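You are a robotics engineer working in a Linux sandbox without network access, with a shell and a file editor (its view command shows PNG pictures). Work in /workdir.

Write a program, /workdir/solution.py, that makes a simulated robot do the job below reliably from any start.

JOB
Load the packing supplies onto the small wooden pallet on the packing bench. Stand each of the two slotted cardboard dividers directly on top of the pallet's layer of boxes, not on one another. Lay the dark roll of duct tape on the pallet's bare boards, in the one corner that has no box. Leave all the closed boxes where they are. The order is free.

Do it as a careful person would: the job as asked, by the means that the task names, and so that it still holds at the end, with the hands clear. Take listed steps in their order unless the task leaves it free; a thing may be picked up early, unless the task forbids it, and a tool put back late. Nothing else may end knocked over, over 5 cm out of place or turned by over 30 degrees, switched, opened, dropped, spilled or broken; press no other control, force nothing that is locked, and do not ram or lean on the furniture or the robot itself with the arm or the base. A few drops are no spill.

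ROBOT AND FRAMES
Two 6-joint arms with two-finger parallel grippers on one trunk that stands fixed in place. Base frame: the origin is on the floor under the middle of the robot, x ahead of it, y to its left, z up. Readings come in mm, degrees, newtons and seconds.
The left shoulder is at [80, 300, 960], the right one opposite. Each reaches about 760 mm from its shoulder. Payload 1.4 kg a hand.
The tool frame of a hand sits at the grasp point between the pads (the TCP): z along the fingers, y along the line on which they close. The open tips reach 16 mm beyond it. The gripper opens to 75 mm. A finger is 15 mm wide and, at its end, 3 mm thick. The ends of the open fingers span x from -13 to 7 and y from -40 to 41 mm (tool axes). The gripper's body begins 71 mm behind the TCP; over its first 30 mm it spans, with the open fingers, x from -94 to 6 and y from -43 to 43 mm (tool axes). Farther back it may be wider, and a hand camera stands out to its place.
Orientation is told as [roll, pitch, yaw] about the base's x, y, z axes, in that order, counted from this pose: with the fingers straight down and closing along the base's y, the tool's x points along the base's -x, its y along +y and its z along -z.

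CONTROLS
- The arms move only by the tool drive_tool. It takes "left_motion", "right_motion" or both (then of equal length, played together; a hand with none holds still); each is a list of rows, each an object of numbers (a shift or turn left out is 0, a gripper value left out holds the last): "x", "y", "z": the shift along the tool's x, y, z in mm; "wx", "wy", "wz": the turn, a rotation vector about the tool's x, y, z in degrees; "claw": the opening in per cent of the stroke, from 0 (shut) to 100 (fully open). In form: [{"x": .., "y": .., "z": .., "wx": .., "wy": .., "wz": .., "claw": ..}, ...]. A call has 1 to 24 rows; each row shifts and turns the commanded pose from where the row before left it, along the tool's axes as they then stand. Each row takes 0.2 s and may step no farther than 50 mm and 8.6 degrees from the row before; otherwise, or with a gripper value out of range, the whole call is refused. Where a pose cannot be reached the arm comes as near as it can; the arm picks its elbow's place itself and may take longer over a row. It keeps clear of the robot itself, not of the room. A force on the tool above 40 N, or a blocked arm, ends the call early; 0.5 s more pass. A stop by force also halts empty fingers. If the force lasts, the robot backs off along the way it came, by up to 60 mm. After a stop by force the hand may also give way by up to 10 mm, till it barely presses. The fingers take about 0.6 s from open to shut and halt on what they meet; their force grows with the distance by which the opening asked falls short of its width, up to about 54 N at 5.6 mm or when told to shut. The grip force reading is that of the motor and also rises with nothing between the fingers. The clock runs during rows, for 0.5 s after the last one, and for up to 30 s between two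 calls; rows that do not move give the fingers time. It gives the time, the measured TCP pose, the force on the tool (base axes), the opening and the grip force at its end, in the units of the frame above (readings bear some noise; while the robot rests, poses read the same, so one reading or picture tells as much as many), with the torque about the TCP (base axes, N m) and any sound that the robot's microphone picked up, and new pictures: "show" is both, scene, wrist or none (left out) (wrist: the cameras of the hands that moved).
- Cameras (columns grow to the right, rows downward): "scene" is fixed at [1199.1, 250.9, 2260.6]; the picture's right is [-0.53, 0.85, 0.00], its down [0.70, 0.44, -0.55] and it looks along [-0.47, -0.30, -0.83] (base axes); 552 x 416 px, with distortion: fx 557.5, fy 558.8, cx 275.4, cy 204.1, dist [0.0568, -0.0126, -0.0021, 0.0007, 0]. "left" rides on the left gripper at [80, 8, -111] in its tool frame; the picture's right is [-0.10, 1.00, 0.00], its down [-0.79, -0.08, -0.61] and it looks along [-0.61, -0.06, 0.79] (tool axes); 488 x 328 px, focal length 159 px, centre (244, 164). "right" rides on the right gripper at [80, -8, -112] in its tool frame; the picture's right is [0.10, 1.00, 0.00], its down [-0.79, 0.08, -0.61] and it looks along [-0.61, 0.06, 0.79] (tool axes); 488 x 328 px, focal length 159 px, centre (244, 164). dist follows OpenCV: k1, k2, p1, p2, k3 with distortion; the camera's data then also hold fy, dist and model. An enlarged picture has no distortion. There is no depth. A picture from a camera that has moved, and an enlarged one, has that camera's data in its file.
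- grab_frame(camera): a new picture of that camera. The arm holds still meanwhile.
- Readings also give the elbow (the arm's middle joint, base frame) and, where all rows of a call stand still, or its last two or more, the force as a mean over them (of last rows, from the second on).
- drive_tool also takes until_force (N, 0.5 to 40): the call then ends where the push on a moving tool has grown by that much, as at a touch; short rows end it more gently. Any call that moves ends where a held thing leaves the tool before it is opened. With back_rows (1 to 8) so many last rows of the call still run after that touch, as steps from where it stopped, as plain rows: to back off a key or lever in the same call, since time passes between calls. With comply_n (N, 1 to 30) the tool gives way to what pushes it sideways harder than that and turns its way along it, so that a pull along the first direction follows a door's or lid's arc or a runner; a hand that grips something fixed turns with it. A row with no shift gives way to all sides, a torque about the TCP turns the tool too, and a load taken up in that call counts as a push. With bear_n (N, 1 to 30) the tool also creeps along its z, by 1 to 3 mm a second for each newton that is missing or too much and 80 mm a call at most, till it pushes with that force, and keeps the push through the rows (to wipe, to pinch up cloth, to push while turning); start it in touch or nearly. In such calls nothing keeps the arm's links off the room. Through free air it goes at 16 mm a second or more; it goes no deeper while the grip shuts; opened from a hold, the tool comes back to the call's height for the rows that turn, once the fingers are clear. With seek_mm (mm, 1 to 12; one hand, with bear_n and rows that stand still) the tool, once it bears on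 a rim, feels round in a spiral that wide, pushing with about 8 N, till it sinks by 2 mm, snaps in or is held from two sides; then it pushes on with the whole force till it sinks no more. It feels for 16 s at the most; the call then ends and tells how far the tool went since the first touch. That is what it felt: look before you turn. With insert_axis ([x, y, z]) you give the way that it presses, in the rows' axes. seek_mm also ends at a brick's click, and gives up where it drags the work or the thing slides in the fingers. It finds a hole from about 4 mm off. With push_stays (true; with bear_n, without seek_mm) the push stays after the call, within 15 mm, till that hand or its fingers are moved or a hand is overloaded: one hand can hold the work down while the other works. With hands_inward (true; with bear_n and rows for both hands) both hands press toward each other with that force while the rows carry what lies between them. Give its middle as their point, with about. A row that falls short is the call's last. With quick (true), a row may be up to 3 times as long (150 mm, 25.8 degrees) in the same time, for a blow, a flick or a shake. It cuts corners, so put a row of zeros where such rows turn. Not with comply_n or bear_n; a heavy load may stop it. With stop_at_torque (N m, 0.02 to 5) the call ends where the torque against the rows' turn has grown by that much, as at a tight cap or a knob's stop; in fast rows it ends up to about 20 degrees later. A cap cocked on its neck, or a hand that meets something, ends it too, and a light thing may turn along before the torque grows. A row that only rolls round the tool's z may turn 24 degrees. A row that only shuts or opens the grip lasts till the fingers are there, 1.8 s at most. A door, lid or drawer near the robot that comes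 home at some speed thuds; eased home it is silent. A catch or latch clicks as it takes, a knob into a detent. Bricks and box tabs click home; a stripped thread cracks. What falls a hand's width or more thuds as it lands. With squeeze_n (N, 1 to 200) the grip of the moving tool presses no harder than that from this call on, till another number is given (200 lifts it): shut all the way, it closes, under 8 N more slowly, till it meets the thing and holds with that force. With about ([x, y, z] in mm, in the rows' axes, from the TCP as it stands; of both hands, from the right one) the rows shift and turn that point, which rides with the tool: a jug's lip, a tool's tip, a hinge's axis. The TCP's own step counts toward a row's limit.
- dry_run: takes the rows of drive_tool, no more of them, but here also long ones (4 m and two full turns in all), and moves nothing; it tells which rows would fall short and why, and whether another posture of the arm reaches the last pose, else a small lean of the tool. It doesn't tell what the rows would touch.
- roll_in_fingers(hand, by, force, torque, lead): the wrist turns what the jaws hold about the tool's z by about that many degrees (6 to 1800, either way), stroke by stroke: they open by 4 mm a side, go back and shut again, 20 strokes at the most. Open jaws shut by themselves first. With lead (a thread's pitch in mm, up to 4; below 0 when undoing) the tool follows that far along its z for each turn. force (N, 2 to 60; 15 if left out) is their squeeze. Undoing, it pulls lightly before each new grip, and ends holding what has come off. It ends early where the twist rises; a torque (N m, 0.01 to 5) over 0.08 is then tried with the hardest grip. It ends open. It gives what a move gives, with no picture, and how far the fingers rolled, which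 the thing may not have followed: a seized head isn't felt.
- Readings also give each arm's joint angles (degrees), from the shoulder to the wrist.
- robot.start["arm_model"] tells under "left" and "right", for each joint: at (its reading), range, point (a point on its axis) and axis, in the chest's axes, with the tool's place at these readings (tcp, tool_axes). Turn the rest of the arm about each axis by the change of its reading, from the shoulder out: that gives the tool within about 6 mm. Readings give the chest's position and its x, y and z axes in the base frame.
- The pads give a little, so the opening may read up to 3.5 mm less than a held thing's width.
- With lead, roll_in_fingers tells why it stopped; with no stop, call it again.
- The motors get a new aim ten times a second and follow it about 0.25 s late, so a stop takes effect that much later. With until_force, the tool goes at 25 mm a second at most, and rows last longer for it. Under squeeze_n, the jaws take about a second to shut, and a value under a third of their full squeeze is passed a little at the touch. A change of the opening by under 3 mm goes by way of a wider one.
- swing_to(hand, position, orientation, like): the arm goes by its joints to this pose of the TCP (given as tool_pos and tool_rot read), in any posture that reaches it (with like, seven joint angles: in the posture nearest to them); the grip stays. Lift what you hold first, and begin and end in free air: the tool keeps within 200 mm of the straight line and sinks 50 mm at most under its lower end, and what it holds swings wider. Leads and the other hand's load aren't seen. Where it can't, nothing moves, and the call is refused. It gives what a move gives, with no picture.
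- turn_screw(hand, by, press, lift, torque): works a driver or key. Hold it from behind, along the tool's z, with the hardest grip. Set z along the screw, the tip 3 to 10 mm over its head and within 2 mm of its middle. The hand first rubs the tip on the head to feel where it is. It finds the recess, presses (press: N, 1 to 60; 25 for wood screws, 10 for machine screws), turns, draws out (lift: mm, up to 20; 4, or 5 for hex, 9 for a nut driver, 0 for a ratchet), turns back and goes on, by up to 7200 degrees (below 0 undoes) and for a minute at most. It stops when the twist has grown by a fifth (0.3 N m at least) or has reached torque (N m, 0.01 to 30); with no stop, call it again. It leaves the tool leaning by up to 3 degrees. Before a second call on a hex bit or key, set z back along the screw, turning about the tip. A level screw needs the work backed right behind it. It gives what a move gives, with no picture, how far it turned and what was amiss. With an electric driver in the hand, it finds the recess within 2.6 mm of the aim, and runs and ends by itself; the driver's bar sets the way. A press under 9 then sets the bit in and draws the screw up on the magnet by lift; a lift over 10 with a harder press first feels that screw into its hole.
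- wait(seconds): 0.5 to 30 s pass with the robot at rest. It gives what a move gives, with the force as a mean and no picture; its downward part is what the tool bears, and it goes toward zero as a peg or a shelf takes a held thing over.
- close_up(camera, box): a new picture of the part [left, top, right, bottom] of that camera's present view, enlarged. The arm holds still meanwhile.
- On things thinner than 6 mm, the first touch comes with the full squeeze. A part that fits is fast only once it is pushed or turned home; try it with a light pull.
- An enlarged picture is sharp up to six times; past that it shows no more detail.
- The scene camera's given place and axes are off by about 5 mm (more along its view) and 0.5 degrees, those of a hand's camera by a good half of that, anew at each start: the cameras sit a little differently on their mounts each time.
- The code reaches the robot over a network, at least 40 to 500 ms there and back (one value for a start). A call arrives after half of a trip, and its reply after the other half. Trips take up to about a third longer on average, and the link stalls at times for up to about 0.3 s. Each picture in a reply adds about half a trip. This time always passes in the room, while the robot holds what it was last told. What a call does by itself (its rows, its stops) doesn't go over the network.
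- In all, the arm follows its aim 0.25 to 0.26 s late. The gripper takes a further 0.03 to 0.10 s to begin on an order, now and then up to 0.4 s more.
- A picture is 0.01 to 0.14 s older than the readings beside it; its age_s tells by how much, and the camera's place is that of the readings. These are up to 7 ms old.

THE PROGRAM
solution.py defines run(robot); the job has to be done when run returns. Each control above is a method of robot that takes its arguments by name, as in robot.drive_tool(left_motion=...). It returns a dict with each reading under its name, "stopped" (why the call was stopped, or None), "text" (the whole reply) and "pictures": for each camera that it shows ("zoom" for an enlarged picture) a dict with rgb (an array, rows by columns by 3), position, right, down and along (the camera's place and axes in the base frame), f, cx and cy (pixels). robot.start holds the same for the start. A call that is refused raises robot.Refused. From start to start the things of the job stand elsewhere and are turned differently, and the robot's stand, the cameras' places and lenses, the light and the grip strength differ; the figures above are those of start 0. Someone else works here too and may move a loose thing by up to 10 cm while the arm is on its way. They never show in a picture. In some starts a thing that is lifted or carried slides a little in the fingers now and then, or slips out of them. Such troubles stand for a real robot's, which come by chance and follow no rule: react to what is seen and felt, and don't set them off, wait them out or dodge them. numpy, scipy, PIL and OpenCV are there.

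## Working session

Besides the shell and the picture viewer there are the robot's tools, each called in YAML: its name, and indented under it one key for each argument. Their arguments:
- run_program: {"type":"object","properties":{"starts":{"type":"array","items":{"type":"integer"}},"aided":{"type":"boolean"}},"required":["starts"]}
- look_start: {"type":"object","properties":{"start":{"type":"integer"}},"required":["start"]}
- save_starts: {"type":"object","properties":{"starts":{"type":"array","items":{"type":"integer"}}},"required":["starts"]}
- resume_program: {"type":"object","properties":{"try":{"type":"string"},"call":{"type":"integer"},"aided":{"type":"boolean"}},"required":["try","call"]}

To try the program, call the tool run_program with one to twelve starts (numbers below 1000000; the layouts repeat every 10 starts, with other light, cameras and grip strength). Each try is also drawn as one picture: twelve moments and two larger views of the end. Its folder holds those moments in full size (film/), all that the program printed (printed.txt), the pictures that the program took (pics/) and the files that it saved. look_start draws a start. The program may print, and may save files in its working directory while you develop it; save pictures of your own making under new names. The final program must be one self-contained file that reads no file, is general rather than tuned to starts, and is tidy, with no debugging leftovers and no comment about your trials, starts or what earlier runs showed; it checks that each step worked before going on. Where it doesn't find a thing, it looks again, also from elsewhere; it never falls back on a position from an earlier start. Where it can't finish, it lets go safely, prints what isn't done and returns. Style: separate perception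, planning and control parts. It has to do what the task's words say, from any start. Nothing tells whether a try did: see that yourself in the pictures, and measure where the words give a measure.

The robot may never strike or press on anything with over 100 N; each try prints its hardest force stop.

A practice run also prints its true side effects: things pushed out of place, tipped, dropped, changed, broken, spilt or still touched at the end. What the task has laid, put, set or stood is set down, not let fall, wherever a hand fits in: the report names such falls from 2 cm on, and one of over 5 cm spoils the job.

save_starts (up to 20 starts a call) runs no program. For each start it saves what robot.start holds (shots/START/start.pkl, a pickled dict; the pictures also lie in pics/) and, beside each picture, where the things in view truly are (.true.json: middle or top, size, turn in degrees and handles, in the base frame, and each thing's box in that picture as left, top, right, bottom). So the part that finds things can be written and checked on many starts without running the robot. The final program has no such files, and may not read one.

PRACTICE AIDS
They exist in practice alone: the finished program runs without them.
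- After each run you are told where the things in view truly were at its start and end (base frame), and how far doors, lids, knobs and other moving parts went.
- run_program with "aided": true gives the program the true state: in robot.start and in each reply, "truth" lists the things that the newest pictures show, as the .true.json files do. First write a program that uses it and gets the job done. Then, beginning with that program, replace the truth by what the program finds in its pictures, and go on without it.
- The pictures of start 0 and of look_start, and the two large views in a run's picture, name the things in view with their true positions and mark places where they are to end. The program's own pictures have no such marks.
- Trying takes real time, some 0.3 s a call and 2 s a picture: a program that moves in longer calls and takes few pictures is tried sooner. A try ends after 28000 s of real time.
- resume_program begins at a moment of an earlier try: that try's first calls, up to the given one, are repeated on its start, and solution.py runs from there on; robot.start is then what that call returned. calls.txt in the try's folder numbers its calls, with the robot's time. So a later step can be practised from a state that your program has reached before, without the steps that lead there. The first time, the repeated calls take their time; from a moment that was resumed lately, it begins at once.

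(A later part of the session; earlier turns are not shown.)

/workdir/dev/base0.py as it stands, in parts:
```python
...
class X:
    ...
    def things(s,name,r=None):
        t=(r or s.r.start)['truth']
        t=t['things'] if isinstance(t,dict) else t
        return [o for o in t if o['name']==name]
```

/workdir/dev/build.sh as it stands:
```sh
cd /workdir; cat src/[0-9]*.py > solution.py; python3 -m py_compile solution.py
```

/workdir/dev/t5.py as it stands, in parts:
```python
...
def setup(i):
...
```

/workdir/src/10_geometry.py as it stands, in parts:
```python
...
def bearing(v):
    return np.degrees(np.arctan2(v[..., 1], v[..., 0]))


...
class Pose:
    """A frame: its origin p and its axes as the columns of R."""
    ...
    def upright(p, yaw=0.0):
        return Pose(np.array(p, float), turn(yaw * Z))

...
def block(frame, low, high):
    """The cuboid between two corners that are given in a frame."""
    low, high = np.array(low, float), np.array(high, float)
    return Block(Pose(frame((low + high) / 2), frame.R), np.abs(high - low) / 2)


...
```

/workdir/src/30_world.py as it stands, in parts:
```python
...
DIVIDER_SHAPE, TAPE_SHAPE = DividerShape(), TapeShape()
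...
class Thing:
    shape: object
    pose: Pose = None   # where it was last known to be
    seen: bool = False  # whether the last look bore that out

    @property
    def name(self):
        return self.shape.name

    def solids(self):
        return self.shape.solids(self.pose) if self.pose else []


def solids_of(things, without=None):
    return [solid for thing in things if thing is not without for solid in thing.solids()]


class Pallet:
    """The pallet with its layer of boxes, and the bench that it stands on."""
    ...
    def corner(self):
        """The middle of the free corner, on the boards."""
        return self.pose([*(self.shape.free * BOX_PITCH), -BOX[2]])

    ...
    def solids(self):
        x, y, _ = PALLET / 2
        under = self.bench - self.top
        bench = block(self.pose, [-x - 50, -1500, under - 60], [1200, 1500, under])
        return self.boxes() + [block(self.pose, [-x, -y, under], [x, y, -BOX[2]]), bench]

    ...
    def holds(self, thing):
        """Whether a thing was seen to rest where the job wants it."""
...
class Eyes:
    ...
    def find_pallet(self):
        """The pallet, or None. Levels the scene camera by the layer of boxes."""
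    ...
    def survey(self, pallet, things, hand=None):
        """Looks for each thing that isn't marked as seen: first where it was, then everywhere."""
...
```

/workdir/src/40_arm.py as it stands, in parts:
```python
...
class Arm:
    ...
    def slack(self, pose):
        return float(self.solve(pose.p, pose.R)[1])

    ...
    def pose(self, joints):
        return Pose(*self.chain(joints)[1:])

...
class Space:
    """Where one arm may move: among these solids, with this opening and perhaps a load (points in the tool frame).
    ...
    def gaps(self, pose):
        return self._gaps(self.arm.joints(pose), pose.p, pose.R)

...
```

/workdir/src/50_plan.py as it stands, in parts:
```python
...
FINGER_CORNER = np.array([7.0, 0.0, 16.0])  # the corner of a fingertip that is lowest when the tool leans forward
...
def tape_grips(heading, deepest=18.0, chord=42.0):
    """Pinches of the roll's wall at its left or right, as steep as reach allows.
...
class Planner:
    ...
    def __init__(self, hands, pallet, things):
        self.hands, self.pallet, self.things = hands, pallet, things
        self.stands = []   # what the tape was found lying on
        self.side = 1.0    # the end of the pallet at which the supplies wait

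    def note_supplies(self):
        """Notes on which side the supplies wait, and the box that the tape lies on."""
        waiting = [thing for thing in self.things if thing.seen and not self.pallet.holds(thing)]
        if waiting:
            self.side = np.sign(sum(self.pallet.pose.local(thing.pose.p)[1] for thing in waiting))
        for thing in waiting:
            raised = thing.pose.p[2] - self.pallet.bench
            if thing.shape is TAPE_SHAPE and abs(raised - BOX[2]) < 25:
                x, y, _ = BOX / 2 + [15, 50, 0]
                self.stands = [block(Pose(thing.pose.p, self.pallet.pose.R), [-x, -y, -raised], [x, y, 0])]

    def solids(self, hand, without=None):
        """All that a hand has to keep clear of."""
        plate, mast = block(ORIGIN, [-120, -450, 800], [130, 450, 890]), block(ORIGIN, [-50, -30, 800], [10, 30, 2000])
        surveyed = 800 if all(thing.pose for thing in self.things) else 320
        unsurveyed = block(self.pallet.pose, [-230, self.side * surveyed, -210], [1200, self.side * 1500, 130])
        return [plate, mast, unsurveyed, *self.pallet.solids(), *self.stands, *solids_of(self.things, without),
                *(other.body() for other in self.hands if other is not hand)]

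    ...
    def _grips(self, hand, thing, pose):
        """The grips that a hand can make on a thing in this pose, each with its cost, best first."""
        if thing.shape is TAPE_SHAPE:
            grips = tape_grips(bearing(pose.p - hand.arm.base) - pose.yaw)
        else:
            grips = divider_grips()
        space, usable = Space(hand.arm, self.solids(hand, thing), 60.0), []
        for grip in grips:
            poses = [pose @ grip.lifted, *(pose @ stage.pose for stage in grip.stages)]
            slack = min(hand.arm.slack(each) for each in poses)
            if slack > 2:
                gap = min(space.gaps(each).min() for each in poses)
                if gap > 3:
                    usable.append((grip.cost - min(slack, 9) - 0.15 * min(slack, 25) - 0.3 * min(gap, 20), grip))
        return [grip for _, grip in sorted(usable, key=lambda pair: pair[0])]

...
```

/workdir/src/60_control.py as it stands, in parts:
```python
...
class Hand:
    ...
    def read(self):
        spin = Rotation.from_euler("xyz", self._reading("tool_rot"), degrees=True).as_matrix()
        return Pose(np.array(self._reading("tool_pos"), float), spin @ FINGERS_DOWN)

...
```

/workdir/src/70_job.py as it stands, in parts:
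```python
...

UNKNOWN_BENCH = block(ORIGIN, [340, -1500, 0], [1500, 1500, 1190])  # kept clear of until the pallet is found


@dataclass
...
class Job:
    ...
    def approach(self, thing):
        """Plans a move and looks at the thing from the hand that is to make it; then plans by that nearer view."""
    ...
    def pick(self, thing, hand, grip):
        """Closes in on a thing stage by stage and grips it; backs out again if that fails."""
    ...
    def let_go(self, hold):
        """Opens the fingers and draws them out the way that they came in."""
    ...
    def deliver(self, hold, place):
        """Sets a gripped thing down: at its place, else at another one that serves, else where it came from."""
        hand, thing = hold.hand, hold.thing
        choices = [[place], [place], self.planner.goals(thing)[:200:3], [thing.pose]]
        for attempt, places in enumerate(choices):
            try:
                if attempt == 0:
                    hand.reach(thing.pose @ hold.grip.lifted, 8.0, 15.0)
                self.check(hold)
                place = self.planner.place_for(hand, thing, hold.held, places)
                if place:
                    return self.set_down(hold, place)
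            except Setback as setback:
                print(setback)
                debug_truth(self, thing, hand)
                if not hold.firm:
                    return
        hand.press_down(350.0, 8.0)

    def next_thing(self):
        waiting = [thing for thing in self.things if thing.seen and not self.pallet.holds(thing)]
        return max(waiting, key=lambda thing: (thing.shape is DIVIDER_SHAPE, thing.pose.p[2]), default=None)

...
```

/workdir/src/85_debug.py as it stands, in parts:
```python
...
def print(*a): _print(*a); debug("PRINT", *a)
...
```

View /workdir/runs/011_start1/film.png

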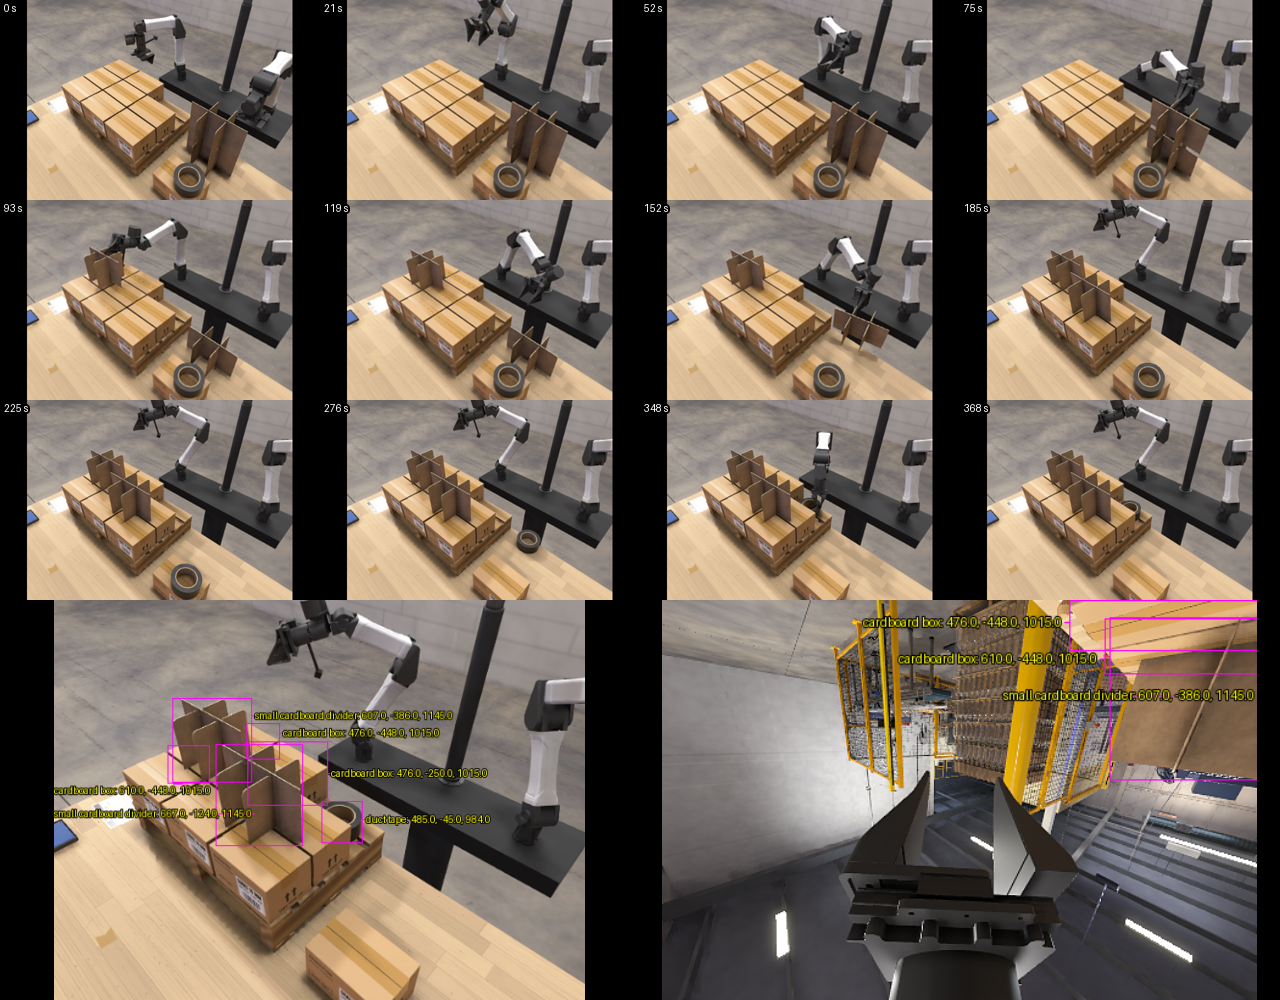

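```bash
cd /workdir && cat > dev/t9.py <<'EOF'
exec(open('/workdir/dev/t5.py').read().split("if __name__")[0])
for i in map(int,sys.argv[1:]):
    job=setup(i)
    job.things[0].pose=job.pallet.pose@Pose.upright([0,-140,0]); job.things[1].pose=job.pallet.pose@Pose.upright([60,140,0])
    t=job.things[2]; hand=job.hands[1]; pose=t.pose
    space=Space(hand.arm, job.planner.solids(hand,t),60.)
    for g in tape_grips(bearing(pose.p-hand.arm.base)-pose.yaw):
        if g.pose.p[1]>0 or abs(g.cost+0.5-round(g.cost+0.5))>1e-6: continue
        poses=[pose@g.lifted,*(pose@s.pose for s in g.stages)]
        sl=[hand.arm.slack(e) for e in poses]
        if min(sl)>-10: print(i,round(180-g.pose.tilt),np.round(sl),np.round([space.gaps(e).min() for e in poses]),round(g.cost,1), 'dip',round(48-g.pose(FINGER_CORNER)[2],1))
EOF
python3 dev/t9.py 1 5 4
```

```text
1 60 [ -4.  16.   1. -10.   1.] [56. 70. 59. 56. 36.] 29.5 dip 18.0
1 62 [ 3. 24.  9. -2.  8.] [59. 72. 62. 56. 36.] 30.5 dip 17.4
1 64 [11. 31. 16.  5. 15.] [61. 73. 64. 55. 37.] 31.5 dip 16.5
1 66 [18. 39. 24. 13. 22.] [61. 74. 66. 51. 38.] 32.5 dip 15.6
1 68 [24. 46. 31. 20. 29.] [57. 74. 67. 47. 38.] 33.5 dip 14.6
1 70 [31. 53. 38. 27. 35.] [54. 75. 68. 43. 36.] 34.5 dip 13.5
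1 72 [37. 60. 45. 33. 41.] [50. 75. 64. 39. 33.] 35.5 dip 12.3
1 74 [43. 67. 52. 40. 46.] [46. 76. 59. 35. 31.] 36.5 dip 11.1
1 76 [49. 74. 58. 46. 52.] [43. 76. 55. 31. 29.] 37.5 dip 9.9
1 78 [55. 77. 64. 52. 57.] [39. 77. 52. 28. 27.] 38.5 dip 8.5
1 80 [60. 80. 70. 58. 62.] [36. 77. 48. 25. 25.] 39.5 dip 7.2
1 82 [65. 80. 72. 63. 67.] [33. 77. 44. 22. 22.] 40.5 dip 5.8
5 74 [ -6.  23.   3. -10.  -3.] [52. 68. 55. 44. 37.] 36.5 dip 11.1
5 76 [-0. 30. 10. -4.  2.] [45. 69. 57. 37. 31.] 37.5 dip 9.9
5 78 [ 5. 36. 16.  2.  7.] [42. 70. 54. 30. 29.] 38.5 dip 8.5
5 80 [10. 42. 21.  7. 12.] [38. 71. 50. 27. 27.] 39.5 dip 7.2
5 82 [15. 48. 27. 13. 16.] [35. 71. 46. 25. 25.] 40.5 dip 5.8
4 52 [-0. 14.  3. -6.  7.] [59. 71. 63. 58. 36.] 25.5 dip 18.0
4 54 [ 8. 22. 12.  2. 15.] [63. 73. 66. 60. 36.] 26.5 dip 18.0
4 56 [16. 30. 20. 10. 22.] [64. 74. 67. 61. 36.] 27.5 dip 18.0
4 58 [23. 38. 27. 18. 30.] [64. 75. 69. 61. 36.] 28.5 dip 18.0
4 60 [31. 46. 35. 25. 37.] [64. 76. 70. 61. 36.] 29.5 dip 18.0
4 62 [38. 54. 43. 33. 44.] [64. 76. 71. 61. 36.] 30.5 dip 17.4
4 64 [46. 62. 51. 41. 51.] [65. 77. 72. 57. 37.] 31.5 dip 16.5
4 66 [53. 68. 58. 48. 58.] [63. 77. 72. 53. 38.] 32.5 dip 15.6
4 68 [60. 72. 66. 56. 65.] [59. 78. 73. 49. 39.] 33.5 dip 14.6
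4 70 [66. 76. 73. 63. 71.] [56. 78. 70. 45. 38.] 34.5 dip 13.5
4 72 [73. 80. 77. 69. 76.] [52. 78. 65. 41. 36.] 35.5 dip 12.3
4 74 [77. 82. 80. 76. 79.] [49. 79. 61. 37. 33.] 36.5 dip 11.1
4 76 [79. 82. 79. 78. 75.] [45. 79. 57. 34. 31.] 37.5 dip 9.9
4 78 [76. 82. 75. 74. 71.] [42. 79. 54. 30. 29.] 38.5 dip 8.5
4 80 [72. 81. 71. 70. 67.] [38. 79. 50. 27. 27.] 39.5 dip 7.2
4 82 [68. 77. 67. 66. 64.] [35. 79. 47. 25. 25.] 40.5 dip 5.8
```

```bash
cd /workdir && python3 - <<'EOF'
import re
def sub(f,a,b,n=1):
    s=open(f).read(); assert a in s,(f,a); open(f,'w').write(s.replace(a,b,n))
P='src/50_plan.py'; J='src/70_job.py'; W='src/30_world.py'
sub(P,"- min(slack, 9) - 0.15 * min(slack, 25) -","- min(slack, 9) - 0.1 * min(slack, 25) -")
sub(P,"""        self.side = 1.0    # the end of the pallet at which the supplies wait
""","""        self.side = 1.0    # the end of the pallet at which the supplies wait
        self.known = 320   # how far from the pallet's middle the bench is known at that end
""")
sub(P,"""        if waiting:
            self.side = np.sign(""","""        if waiting:
            self.known = 800
            self.side = np.sign(""")
sub(P,"""        surveyed = 800 if all(thing.pose for thing in self.things) else 320
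        unsurveyed = block(self.pallet.pose, [-230, self.side * surveyed, -210], [1200, self.side * 1500, 130])
        return [plate, mast, unsurveyed,""","""        unknown = block(self.pallet.pose, [-230, self.side * self.known, -210], [1200, self.side * 1500, 130])
        return [plate, mast, unknown,""")
sub(W,"""    seen: bool = False  # whether the last look bore that out
""","""    seen: bool = False  # whether the last look bore that out
    tries: int = 0      # how often a hand has gone for it
""")
sub(W,"""        return self.shape.solids(self.pose) if self.pose else []
""","""        return self.shape.solids(self.pose) if self.pose else []

    def bears(self, other):
        if not other.seen:
            return False
        offset = other.pose.p - self.pose(self.shape.height * Z)
        return abs(offset[2]) < 25 and np.linalg.norm(offset) < 130
""")
s=open(J).read()
s=s[:s.index("    def next_thing(self):")]+'''    def bring(self, thing):
        thing.tries += 1
        move = self.approach(thing)
        hold = self.pick(thing, move.hand, move.grip)
        try:
            self.deliver(hold, move.place)
        finally:
            self.let_go(hold)

    def next_thing(self):
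        """A thing that is still to be moved and bears no other: dividers first, unless they keep failing."""
        waiting = [thing for thing in self.things
                   if thing.seen and thing.tries < MOST_TRIES and not self.pallet.holds(thing)
                   and not any(thing.bears(other) for other in self.things)]
        return min(waiting, key=lambda thing: (thing.tries // 3, thing.shape is TAPE_SHAPE), default=None)

    def report(self):
        undone = [thing for thing in self.things if not (self.pallet and self.pallet.holds(thing))]
        for thing in undone:
            print(f"Not done: a {thing.name}", "is not in its place." if thing.seen else "was not found.")
        if not undone:
            print("Done: both dividers stand on the boxes and the tape lies in the free corner.")

    def work(self):
        """Looks, brings one thing and looks again, until the last look shows nothing more to do."""
        for _ in range(len(self.things) * MOST_TRIES + 3):
            try:
                if self.pallet is None:
                    self.find_pallet()
                self.survey()
                thing = self.next_thing()
                if thing is None:
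                    break
                self.bring(thing)
            except Setback as setback:
                print(f"Setback: {setback}.")
        self.report()
'''
s=s.replace("""                print(setback)
                debug_truth""","""                print(f"Setback: {setback}.")
                debug_truth""")
s=s.replace("# kept clear of until the pallet is found\n","# kept clear of until the pallet is found\nMOST_TRIES = 6\n")
open(J,'w').write(s)
EOF
sh dev/build.sh && python3 dev/t5.py 1 5 | cut -c1-200
```

```text
1 divider [ 520.  230. 1010.] right [-40. -41. 118.] pitch 95 slack 22 66 -> [   0. -140.    0.] 0 2 [[496.0, 81.0, 1131.0]] 5.2
1 divider [520. 230. 860.] right [-40. -41. 118.] pitch 75 slack 20 29 -> [ 60. 130.   0.] 0 1 [[501.0, 168.0, 1039.0], [518.0, 76.0, 1099.0]] 11.4
1 tape [729. 265. 970.] left [ -6.2 -44.5  44.8] pitch 64 slack 21 76 -> [-134.  198. -110.] -46 1 [[460.0, 103.0, 1026.0]] 3.4
5 divider [ 570.  180. 1010.] right [-40. -41. 118.] pitch 95 slack 33 63 -> [   0. -140.    0.] 0 1 [[546.0, 31.0, 1131.0]] 4.7
5 divider [570. 180. 860.] right [-52. -41. 118.] pitch 80 slack 34 30 -> [ 60. 140.   0.] 0 1 [[550.0, 96.0, 1099.0]] 10.5
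5 tape [776. 200. 970.] left [ -7.3 -44.3  50.5] pitch 80 slack 18 63 -> [-134.  198. -110.] -46 1 [[508.0, 66.0, 1056.0]] 3.1
```

run_program:
  starts: [30,31,32,33,34,35,36,37,38,39,1,26]
  aided: true

```text
start 30: the program ran to its end; ended at 345 s after 210 calls; force stops 0; side effects: none; picture: runs/012_start30/film.png
truly, at the start (base frame, mm): small cardboard divider middle [520.0, 180.0, 1085.0], turned -90.0 degrees; pallet stack top [610.0, -300.0, 1070.0], turned -90.0 degrees; small cardboard divider middle [520.0, 179.0, 935.0], turned -90.0 degrees; duct tape middle [730.0, 151.0, 994.0], turned -3.0 degrees; free pallet corner top [475.0, -100.0, 960.0], turned -90.0 degrees; cardboard box middle [476.0, -498.0, 1015.0], turned -90.0 degrees; cardboard box middle [476.0, -300.0, 1015.0], turned -90.0 degrees; cardboard box middle [610.0, -498.0, 1015.0], turned -90.0 degrees; cardboard box middle [610.0, -300.0, 1015.0], turned -91.0 degrees; small wooden pallet middle [610.0, -300.0, 910.0], turned -90.0 degrees
truly, at the end (base frame, mm): small cardboard divider middle [617.0, -440.0, 1145.0], turned -88.0 degrees; small cardboard divider middle [667.0, -159.0, 1145.0], turned -90.0 degrees; duct tape middle [479.0, -105.0, 984.0], turned -39.0 degrees; free pallet corner top [475.0, -100.0, 960.0], turned -90.0 degrees; cardboard box middle [476.0, -498.0, 1015.0], turned -90.0 degrees; cardboard box middle [476.0, -300.0, 1015.0], turned -90.0 degrees; cardboard box middle [610.0, -498.0, 1015.0], turned -90.0 degrees
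Done: both dividers stand on the boxes and the tape lies in the free corner.

start 31: the program ran to its end; ended at 451 s after 342 calls; force stops 0; side effects: none; picture: runs/012_start31/film.png
truly, at the start (base frame, mm): small cardboard divider middle [520.0, 230.0, 1085.0], turned -90.0 degrees; pallet stack top [610.0, -250.0, 1070.0], turned -90.0 degrees; small cardboard divider middle [520.0, 229.0, 935.0], turned -90.0 degrees; duct tape middle [729.0, 265.0, 994.0], turned -75.0 degrees; free pallet corner top [475.0, -50.0, 960.0], turned -90.0 degrees; cardboard box middle [476.0, -448.0, 1015.0], turned -90.0 degrees; cardboard box middle [476.0, -250.0, 1015.0], turned -90.0 degrees; cardboard box middle [610.0, -448.0, 1015.0], turned -90.0 degrees; cardboard box middle [610.0, -250.0, 1015.0], turned -91.0 degrees; small wooden pallet middle [610.0, -250.0, 910.0], turned -90.0 degrees; cardboard box middle [730.0, 230.0, 915.0], turned -90.0 degrees
truly, at the end (base frame, mm): small cardboard divider middle [532.0, -409.0, 1145.0], turned -122.0 degrees; pallet stack top [610.0, -250.0, 1070.0], turned -90.0 degrees; small cardboard divider middle [506.0, 199.0, 935.0], turned -92.0 degrees; duct tape middle [482.0, -56.0, 984.0], turned -102.0 degrees; free pallet corner top [475.0, -50.0, 960.0], turned -90.0 degrees; cardboard box middle [477.0, -448.0, 1015.0], turned -90.0 degrees; cardboard box middle [476.0, -250.0, 1015.0], turned -90.0 degrees; cardboard box middle [610.0, -448.0, 1015.0], turned -90.0 degrees; cardboard box middle [610.0, -250.0, 1015.0], turned -91.0 degrees
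truly, parts that move: right case flap turns from 0 (shut) to 165 (open) degrees: 125 at the start, 125 to 125 on the way, 125 at the end
Setback: the divider is not where it was.
Setback: no clear way for the right hand.
Setback: no clear way for the right hand.
Setback: no clear way for the right hand.
Setback: the right hand fell short of its way.
Setback: the right hand fell short of its way.
Setback: the right hand fell short of its way.
Setback: the right hand fell short of its way.
Setback: the right hand fell short of its way.
Setback: the right hand fell short of its way.
Setback: the right hand fell short of its way.
Setback: the right hand fell short of its way.
Setback: the right hand fell short of its way.
Setback: the right hand fell short of its way.
Setback: the right hand fell short of its way.
Setback: the right hand fell short of its way.
Setback: the right hand fell short of its way.
Setback: the right hand fell short of its way.
Setback: the right hand fell short of its way.
Setback: the right hand fell short of its way.
Not done: a divider was not found.
Not done: a divider was not found.
Not done: a tape was not found.

start 32: the program ran to its end; ended at 290 s after 218 calls; force stops 0; side effects: none; picture: runs/012_start32/film.png
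truly, at the start (base frame, mm): small cardboard divider middle [520.0, 230.0, 1085.0], turned -90.0 degrees; pallet stack top [610.0, -250.0, 1070.0], turned -90.0 degrees; small cardboard divider middle [520.0, 229.0, 935.0], turned -90.0 degrees; duct tape middle [743.0, 231.0, 994.0], turned 18.0 degrees; free pallet corner top [475.0, -50.0, 960.0], turned -90.0 degrees; cardboard box middle [476.0, -448.0, 1015.0], turned -90.0 degrees; cardboard box middle [476.0, -250.0, 1015.0], turned -90.0 degrees; cardboard box middle [610.0, -448.0, 1015.0], turned -90.0 degrees; cardboard box middle [610.0, -250.0, 1015.0], turned -91.0 degrees; small wooden pallet middle [610.0, -250.0, 910.0], turned -90.0 degrees; cardboard box middle [730.0, 230.0, 915.0], turned -90.0 degrees
truly, at the end (base frame, mm): small cardboard divider middle [612.0, -390.0, 1145.0], turned -89.0 degrees; small cardboard divider middle [672.0, -119.0, 1145.0], turned -89.0 degrees; duct tape middle [481.0, -55.0, 984.0], turned -20.0 degrees; free pallet corner top [475.0, -50.0, 960.0], turned -90.0 degrees; cardboard box middle [476.0, -448.0, 1015.0], turned -90.0 degrees; cardboard box middle [476.0, -250.0, 1015.0], turned -90.0 degrees; cardboard box middle [610.0, -448.0, 1015.0], turned -90.0 degrees
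truly, parts that move: right case flap turns from 0 (shut) to 165 (open) degrees: 125 at the start, 125 to 125 on the way, 125 at the end
Done: both dividers stand on the boxes and the tape lies in the free corner.

start 33: the program ran to its end; ended at 380 s after 290 calls; force stops 0; side effects: none; picture: runs/012_start33/film.png
truly, at the start (base frame, mm): small cardboard divider middle [520.0, 230.0, 1085.0], turned -90.0 degrees; pallet stack top [610.0, -250.0, 1070.0], turned -90.0 degrees; small cardboard divider middle [520.0, 229.0, 935.0], turned -90.0 degrees; duct tape middle [732.0, 255.0, 994.0], turned -14.0 degrees; free pallet corner top [475.0, -50.0, 960.0], turned -90.0 degrees; cardboard box middle [476.0, -448.0, 1015.0], turned -90.0 degrees; cardboard box middle [476.0, -250.0, 1015.0], turned -90.0 degrees; cardboard box middle [610.0, -448.0, 1015.0], turned -90.0 degrees; cardboard box middle [610.0, -250.0, 1015.0], turned -91.0 degrees; small wooden pallet middle [610.0, -250.0, 910.0], turned -90.0 degrees; cardboard box middle [730.0, 230.0, 915.0], turned -90.0 degrees
truly, at the end (base frame, mm): small cardboard divider middle [615.0, -391.0, 1145.0], turned -90.0 degrees; small cardboard divider middle [672.0, -110.0, 1145.0], turned -90.0 degrees; duct tape middle [481.0, -57.0, 984.0], turned -55.0 degrees; free pallet corner top [475.0, -50.0, 960.0], turned -90.0 degrees; cardboard box middle [476.0, -448.0, 1015.0], turned -90.0 degrees; cardboard box middle [476.0, -250.0, 1015.0], turned -90.0 degrees; cardboard box middle [610.0, -448.0, 1015.0], turned -90.0 degrees
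truly, parts that move: right case flap turns from 0 (shut) to 165 (open) degrees: 125 at the start, 125 to 125 on the way, 125 at the end
Setback: the divider is not where it was.
Done: both dividers stand on the boxes and the tape lies in the free corner.

start 34: the program ran to its end; ended at 307 s after 207 calls; force stops 0; side effects: none; picture: runs/012_start34/film.png
truly, at the start (base frame, mm): small cardboard divider middle [470.0, 180.0, 1085.0], turned -90.0 degrees; pallet stack top [560.0, -300.0, 1070.0], turned -90.0 degrees; small cardboard divider middle [470.0, 179.0, 935.0], turned -90.0 degrees; duct tape middle [684.0, 214.0, 994.0], turned 73.0 degrees; free pallet corner top [425.0, -100.0, 960.0], turned -90.0 degrees; cardboard box middle [426.0, -498.0, 1015.0], turned -90.0 degrees; cardboard box middle [426.0, -300.0, 1015.0], turned -90.0 degrees; cardboard box middle [560.0, -498.0, 1015.0], turned -90.0 degrees; cardboard box middle [560.0, -300.0, 1015.0], turned -91.0 degrees; small wooden pallet middle [560.0, -300.0, 910.0], turned -90.0 degrees; cardboard box middle [680.0, 180.0, 915.0], turned -90.0 degrees
truly, at the end (base frame, mm): small cardboard divider middle [567.0, -438.0, 1145.0], turned -90.0 degrees; small cardboard divider middle [629.0, -158.0, 1145.0], turned -90.0 degrees; duct tape middle [432.0, -105.0, 984.0], turned 37.0 degrees; free pallet corner top [425.0, -100.0, 960.0], turned -90.0 degrees; cardboard box middle [426.0, -498.0, 1015.0], turned -90.0 degrees; cardboard box middle [426.0, -300.0, 1015.0], turned -90.0 degrees; cardboard box middle [560.0, -498.0, 1015.0], turned -90.0 degrees
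truly, parts that move: right case flap turns from 0 (shut) to 165 (open) degrees: 125 at the start, 125 to 125 on the way, 125 at the end
Done: both dividers stand on the boxes and the tape lies in the free corner.

start 35: the program ran to its end; ended at 295 s after 216 calls; force stops 0; side effects: none; picture: runs/012_start35/film.png
truly, at the start (base frame, mm): small cardboard divider middle [570.0, 180.0, 1085.0], turned -90.0 degrees; pallet stack top [660.0, -300.0, 1070.0], turned -90.0 degrees; small cardboard divider middle [570.0, 179.0, 935.0], turned -90.0 degrees; duct tape middle [776.0, 200.0, 994.0], turned -90.0 degrees; free pallet corner top [525.0, -100.0, 960.0], turned -90.0 degrees; cardboard box middle [526.0, -300.0, 1015.0], turned -90.0 degrees; cardboard box middle [526.0, -498.0, 1015.0], turned -90.0 degrees; small wooden pallet middle [660.0, -300.0, 910.0], turned -90.0 degrees; cardboard box middle [660.0, -300.0, 1015.0], turned -91.0 degrees; cardboard box middle [780.0, 180.0, 915.0], turned -90.0 degrees; cardboard box middle [660.0, -498.0, 1015.0], turned -90.0 degrees; cardboard box middle [660.0, -102.0, 1015.0], turned -90.0 degrees
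truly, at the end (base frame, mm): small cardboard divider middle [664.0, -438.0, 1145.0], turned -90.0 degrees; small cardboard divider middle [717.0, -158.0, 1145.0], turned -90.0 degrees; duct tape middle [531.0, -105.0, 984.0], turned -118.0 degrees; free pallet corner top [525.0, -100.0, 960.0], turned -90.0 degrees; cardboard box middle [526.0, -498.0, 1015.0], turned -90.0 degrees; cardboard box middle [526.0, -300.0, 1015.0], turned -90.0 degrees
truly, parts that move: right case flap turns from 0 (shut) to 165 (open) degrees: 125 at the start, 125 to 125 on the way, 125 at the end
Done: both dividers stand on the boxes and the tape lies in the free corner.

start 36: the program ran to its end; ended at 289 s after 214 calls; force stops 0; side effects: none; picture: runs/012_start36/film.png
truly, at the start (base frame, mm): small cardboard divider middle [520.0, 230.0, 1085.0], turned -90.0 degrees; pallet stack top [610.0, -250.0, 1070.0], turned -90.0 degrees; small cardboard divider middle [520.0, 229.0, 935.0], turned -90.0 degrees; duct tape middle [722.0, 276.0, 994.0], turned -94.0 degrees; free pallet corner top [475.0, -50.0, 960.0], turned -90.0 degrees; cardboard box middle [476.0, -448.0, 1015.0], turned -90.0 degrees; cardboard box middle [476.0, -250.0, 1015.0], turned -90.0 degrees; cardboard box middle [610.0, -448.0, 1015.0], turned -90.0 degrees; cardboard box middle [610.0, -250.0, 1015.0], turned -91.0 degrees; small wooden pallet middle [610.0, -250.0, 910.0], turned -90.0 degrees; cardboard box middle [730.0, 230.0, 915.0], turned -90.0 degrees
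truly, at the end (base frame, mm): small cardboard divider middle [616.0, -391.0, 1145.0], turned -90.0 degrees; small cardboard divider middle [673.0, -103.0, 1145.0], turned -88.0 degrees; duct tape middle [483.0, -54.0, 984.0], turned -131.0 degrees; free pallet corner top [475.0, -50.0, 960.0], turned -90.0 degrees; cardboard box middle [476.0, -448.0, 1015.0], turned -90.0 degrees; cardboard box middle [476.0, -250.0, 1015.0], turned -90.0 degrees; cardboard box middle [610.0, -448.0, 1015.0], turned -90.0 degrees
truly, parts that move: right case flap turns from 0 (shut) to 165 (open) degrees: 125 at the start, 125 to 125 on the way, 125 at the end
Done: both dividers stand on the boxes and the tape lies in the free corner.

start 37: the program ran to its end; ended at 269 s after 217 calls; force stops 0; side effects: none; picture: runs/012_start37/film.png
truly, at the start (base frame, mm): small cardboard divider middle [520.0, 230.0, 1085.0], turned -90.0 degrees; pallet stack top [610.0, -250.0, 1070.0], turned -90.0 degrees; small cardboard divider middle [520.0, 229.0, 935.0], turned -90.0 degrees; duct tape middle [716.0, 182.0, 994.0], turned -91.0 degrees; free pallet corner top [475.0, -50.0, 960.0], turned -90.0 degrees; cardboard box middle [476.0, -448.0, 1015.0], turned -90.0 degrees; cardboard box middle [476.0, -250.0, 1015.0], turned -90.0 degrees; cardboard box middle [610.0, -448.0, 1015.0], turned -90.0 degrees; cardboard box middle [610.0, -250.0, 1015.0], turned -91.0 degrees; small wooden pallet middle [610.0, -250.0, 910.0], turned -90.0 degrees; cardboard box middle [730.0, 230.0, 915.0], turned -90.0 degrees
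truly, at the end (base frame, mm): small cardboard divider middle [616.0, -388.0, 1145.0], turned -89.0 degrees; small cardboard divider middle [673.0, -130.0, 1145.0], turned -90.0 degrees; duct tape middle [481.0, -54.0, 984.0], turned -116.0 degrees; free pallet corner top [475.0, -50.0, 960.0], turned -90.0 degrees; cardboard box middle [476.0, -448.0, 1015.0], turned -90.0 degrees; cardboard box middle [476.0, -250.0, 1015.0], turned -90.0 degrees; cardboard box middle [610.0, -448.0, 1015.0], turned -90.0 degrees
Done: both dividers stand on the boxes and the tape lies in the free corner.

start 38: the program ran to its end; ended at 283 s after 211 calls; force stops 0; side effects: none; picture: runs/012_start38/film.png
truly, at the start (base frame, mm): small cardboard divider middle [470.0, 180.0, 1085.0], turned -90.0 degrees; pallet stack top [560.0, -300.0, 1070.0], turned -90.0 degrees; small cardboard divider middle [470.0, 179.0, 935.0], turned -90.0 degrees; duct tape middle [682.0, 201.0, 994.0], turned -6.0 degrees; free pallet corner top [425.0, -100.0, 960.0], turned -90.0 degrees; cardboard box middle [426.0, -498.0, 1015.0], turned -90.0 degrees; cardboard box middle [426.0, -300.0, 1015.0], turned -90.0 degrees; cardboard box middle [560.0, -498.0, 1015.0], turned -90.0 degrees; cardboard box middle [560.0, -300.0, 1015.0], turned -91.0 degrees; small wooden pallet middle [560.0, -300.0, 910.0], turned -90.0 degrees; cardboard box middle [680.0, 180.0, 915.0], turned -90.0 degrees
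truly, at the end (base frame, mm): small cardboard divider middle [566.0, -440.0, 1145.0], turned -91.0 degrees; small cardboard divider middle [625.0, -160.0, 1145.0], turned -90.0 degrees; duct tape middle [431.0, -104.0, 984.0], turned -49.0 degrees; free pallet corner top [425.0, -100.0, 960.0], turned -90.0 degrees; cardboard box middle [426.0, -498.0, 1015.0], turned -90.0 degrees; cardboard box middle [426.0, -300.0, 1015.0], turned -90.0 degrees; cardboard box middle [560.0, -498.0, 1015.0], turned -90.0 degrees
truly, parts that move: right case flap turns from 0 (shut) to 165 (open) degrees: 125 at the start, 125 to 125 on the way, 125 at the end
Done: both dividers stand on the boxes and the tape lies in the free corner.

start 39: the program ran to its end; ended at 265 s after 214 calls; force stops 0; side effects: none; picture: runs/012_start39/film.png
truly, at the start (base frame, mm): small cardboard divider middle [520.0, 230.0, 1085.0], turned -90.0 degrees; pallet stack top [610.0, -250.0, 1070.0], turned -90.0 degrees; small cardboard divider middle [520.0, 229.0, 935.0], turned -90.0 degrees; duct tape middle [727.0, 205.0, 994.0], turned 93.0 degrees; free pallet corner top [475.0, -50.0, 960.0], turned -90.0 degrees; cardboard box middle [476.0, -448.0, 1015.0], turned -90.0 degrees; cardboard box middle [476.0, -250.0, 1015.0], turned -90.0 degrees; cardboard box middle [610.0, -448.0, 1015.0], turned -90.0 degrees; cardboard box middle [610.0, -250.0, 1015.0], turned -91.0 degrees; small wooden pallet middle [610.0, -250.0, 910.0], turned -90.0 degrees; cardboard box middle [730.0, 230.0, 915.0], turned -90.0 degrees
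truly, at the end (base frame, mm): small cardboard divider middle [612.0, -387.0, 1145.0], turned -88.0 degrees; small cardboard divider middle [676.0, -119.0, 1145.0], turned -91.0 degrees; duct tape middle [482.0, -54.0, 984.0], turned 66.0 degrees; free pallet corner top [475.0, -50.0, 960.0], turned -90.0 degrees; cardboard box middle [476.0, -448.0, 1015.0], turned -90.0 degrees; cardboard box middle [476.0, -250.0, 1015.0], turned -90.0 degrees; cardboard box middle [610.0, -448.0, 1015.0], turned -90.0 degrees
Done: both dividers stand on the boxes and the tape lies in the free corner.

start 1: the program ran to its end; ended at 281 s after 206 calls; force stops 0; side effects: none; picture: runs/012_start1/film.png
truly, at the start (base frame, mm): small cardboard divider middle [520.0, 230.0, 1085.0], turned -90.0 degrees; pallet stack top [610.0, -250.0, 1070.0], turned -90.0 degrees; small cardboard divider middle [520.0, 229.0, 935.0], turned -90.0 degrees; duct tape middle [729.0, 265.0, 994.0], turned -75.0 degrees; free pallet corner top [475.0, -50.0, 960.0], turned -90.0 degrees; cardboard box middle [476.0, -448.0, 1015.0], turned -90.0 degrees; cardboard box middle [476.0, -250.0, 1015.0], turned -90.0 degrees; cardboard box middle [610.0, -448.0, 1015.0], turned -90.0 degrees; cardboard box middle [610.0, -250.0, 1015.0], turned -91.0 degrees; small wooden pallet middle [610.0, -250.0, 910.0], turned -90.0 degrees; cardboard box middle [730.0, 230.0, 915.0], turned -90.0 degrees
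truly, at the end (base frame, mm): small cardboard divider middle [610.0, -389.0, 1145.0], turned -91.0 degrees; small cardboard divider middle [669.0, -113.0, 1145.0], turned -89.0 degrees; duct tape middle [482.0, -54.0, 984.0], turned -121.0 degrees; free pallet corner top [475.0, -50.0, 960.0], turned -90.0 degrees; cardboard box middle [476.0, -448.0, 1015.0], turned -90.0 degrees; cardboard box middle [476.0, -250.0, 1015.0], turned -90.0 degrees; cardboard box middle [610.0, -448.0, 1015.0], turned -90.0 degrees
truly, parts that move: right case flap turns from 0 (shut) to 165 (open) degrees: 125 at the start, 125 to 125 on the way, 125 at the end
Done: both dividers stand on the boxes and the tape lies in the free corner.

start 26: the program ran to its end; ended at 1104 s after 587 calls; force stops 0; side effects: case divider tipped; case divider on the floor; picture: runs/012_start26/film.png
truly, at the start (base frame, mm): small cardboard divider middle [520.0, 230.0, 1085.0], turned -90.0 degrees; pallet stack top [610.0, -250.0, 1070.0], turned -90.0 degrees; small cardboard divider middle [520.0, 229.0, 935.0], turned -90.0 degrees; duct tape middle [722.0, 276.0, 994.0], turned -94.0 degrees; free pallet corner top [475.0, -50.0, 960.0], turned -90.0 degrees; cardboard box middle [476.0, -448.0, 1015.0], turned -90.0 degrees; cardboard box middle [476.0, -250.0, 1015.0], turned -90.0 degrees; cardboard box middle [610.0, -448.0, 1015.0], turned -90.0 degrees; cardboard box middle [610.0, -250.0, 1015.0], turned -91.0 degrees; small wooden pallet middle [610.0, -250.0, 910.0], turned -90.0 degrees; cardboard box middle [730.0, 230.0, 915.0], turned -90.0 degrees
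truly, at the end (base frame, mm): pallet stack top [610.0, -250.0, 1070.0], turned -90.0 degrees; small cardboard divider middle [612.0, -386.0, 1145.0], turned -90.0 degrees; duct tape middle [481.0, -54.0, 984.0], turned -144.0 degrees; cardboard box middle [476.0, -448.0, 1015.0], turned -90.0 degrees; cardboard box middle [476.0, -250.0, 1015.0], turned -90.0 degrees; cardboard box middle [610.0, -448.0, 1015.0], turned -90.0 degrees
truly, parts that move: right case flap turns from 0 (shut) to 165 (open) degrees: 125 at the start, 125 to 125 on the way, 125 at the end
Setback: the divider slipped out.
Setback: no clear way for the right hand.
Setback: no clear way for the right hand.
Setback: no clear way for the right hand.
Setback: no clear way for the right hand.
Setback: no clear way for the right hand.
Setback: no clear way for the right hand.
Setback: no clear way for the right hand.
Setback: no clear way for the right hand.
Setback: no clear way for the right hand.
Setback: no hand can take the tape to its place.
Setback: no hand can take the tape to its place.
Setback: no hand can take the divider to its place.
Setback: no hand can take the divider to its place.
Not done: a divider was not found.
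```

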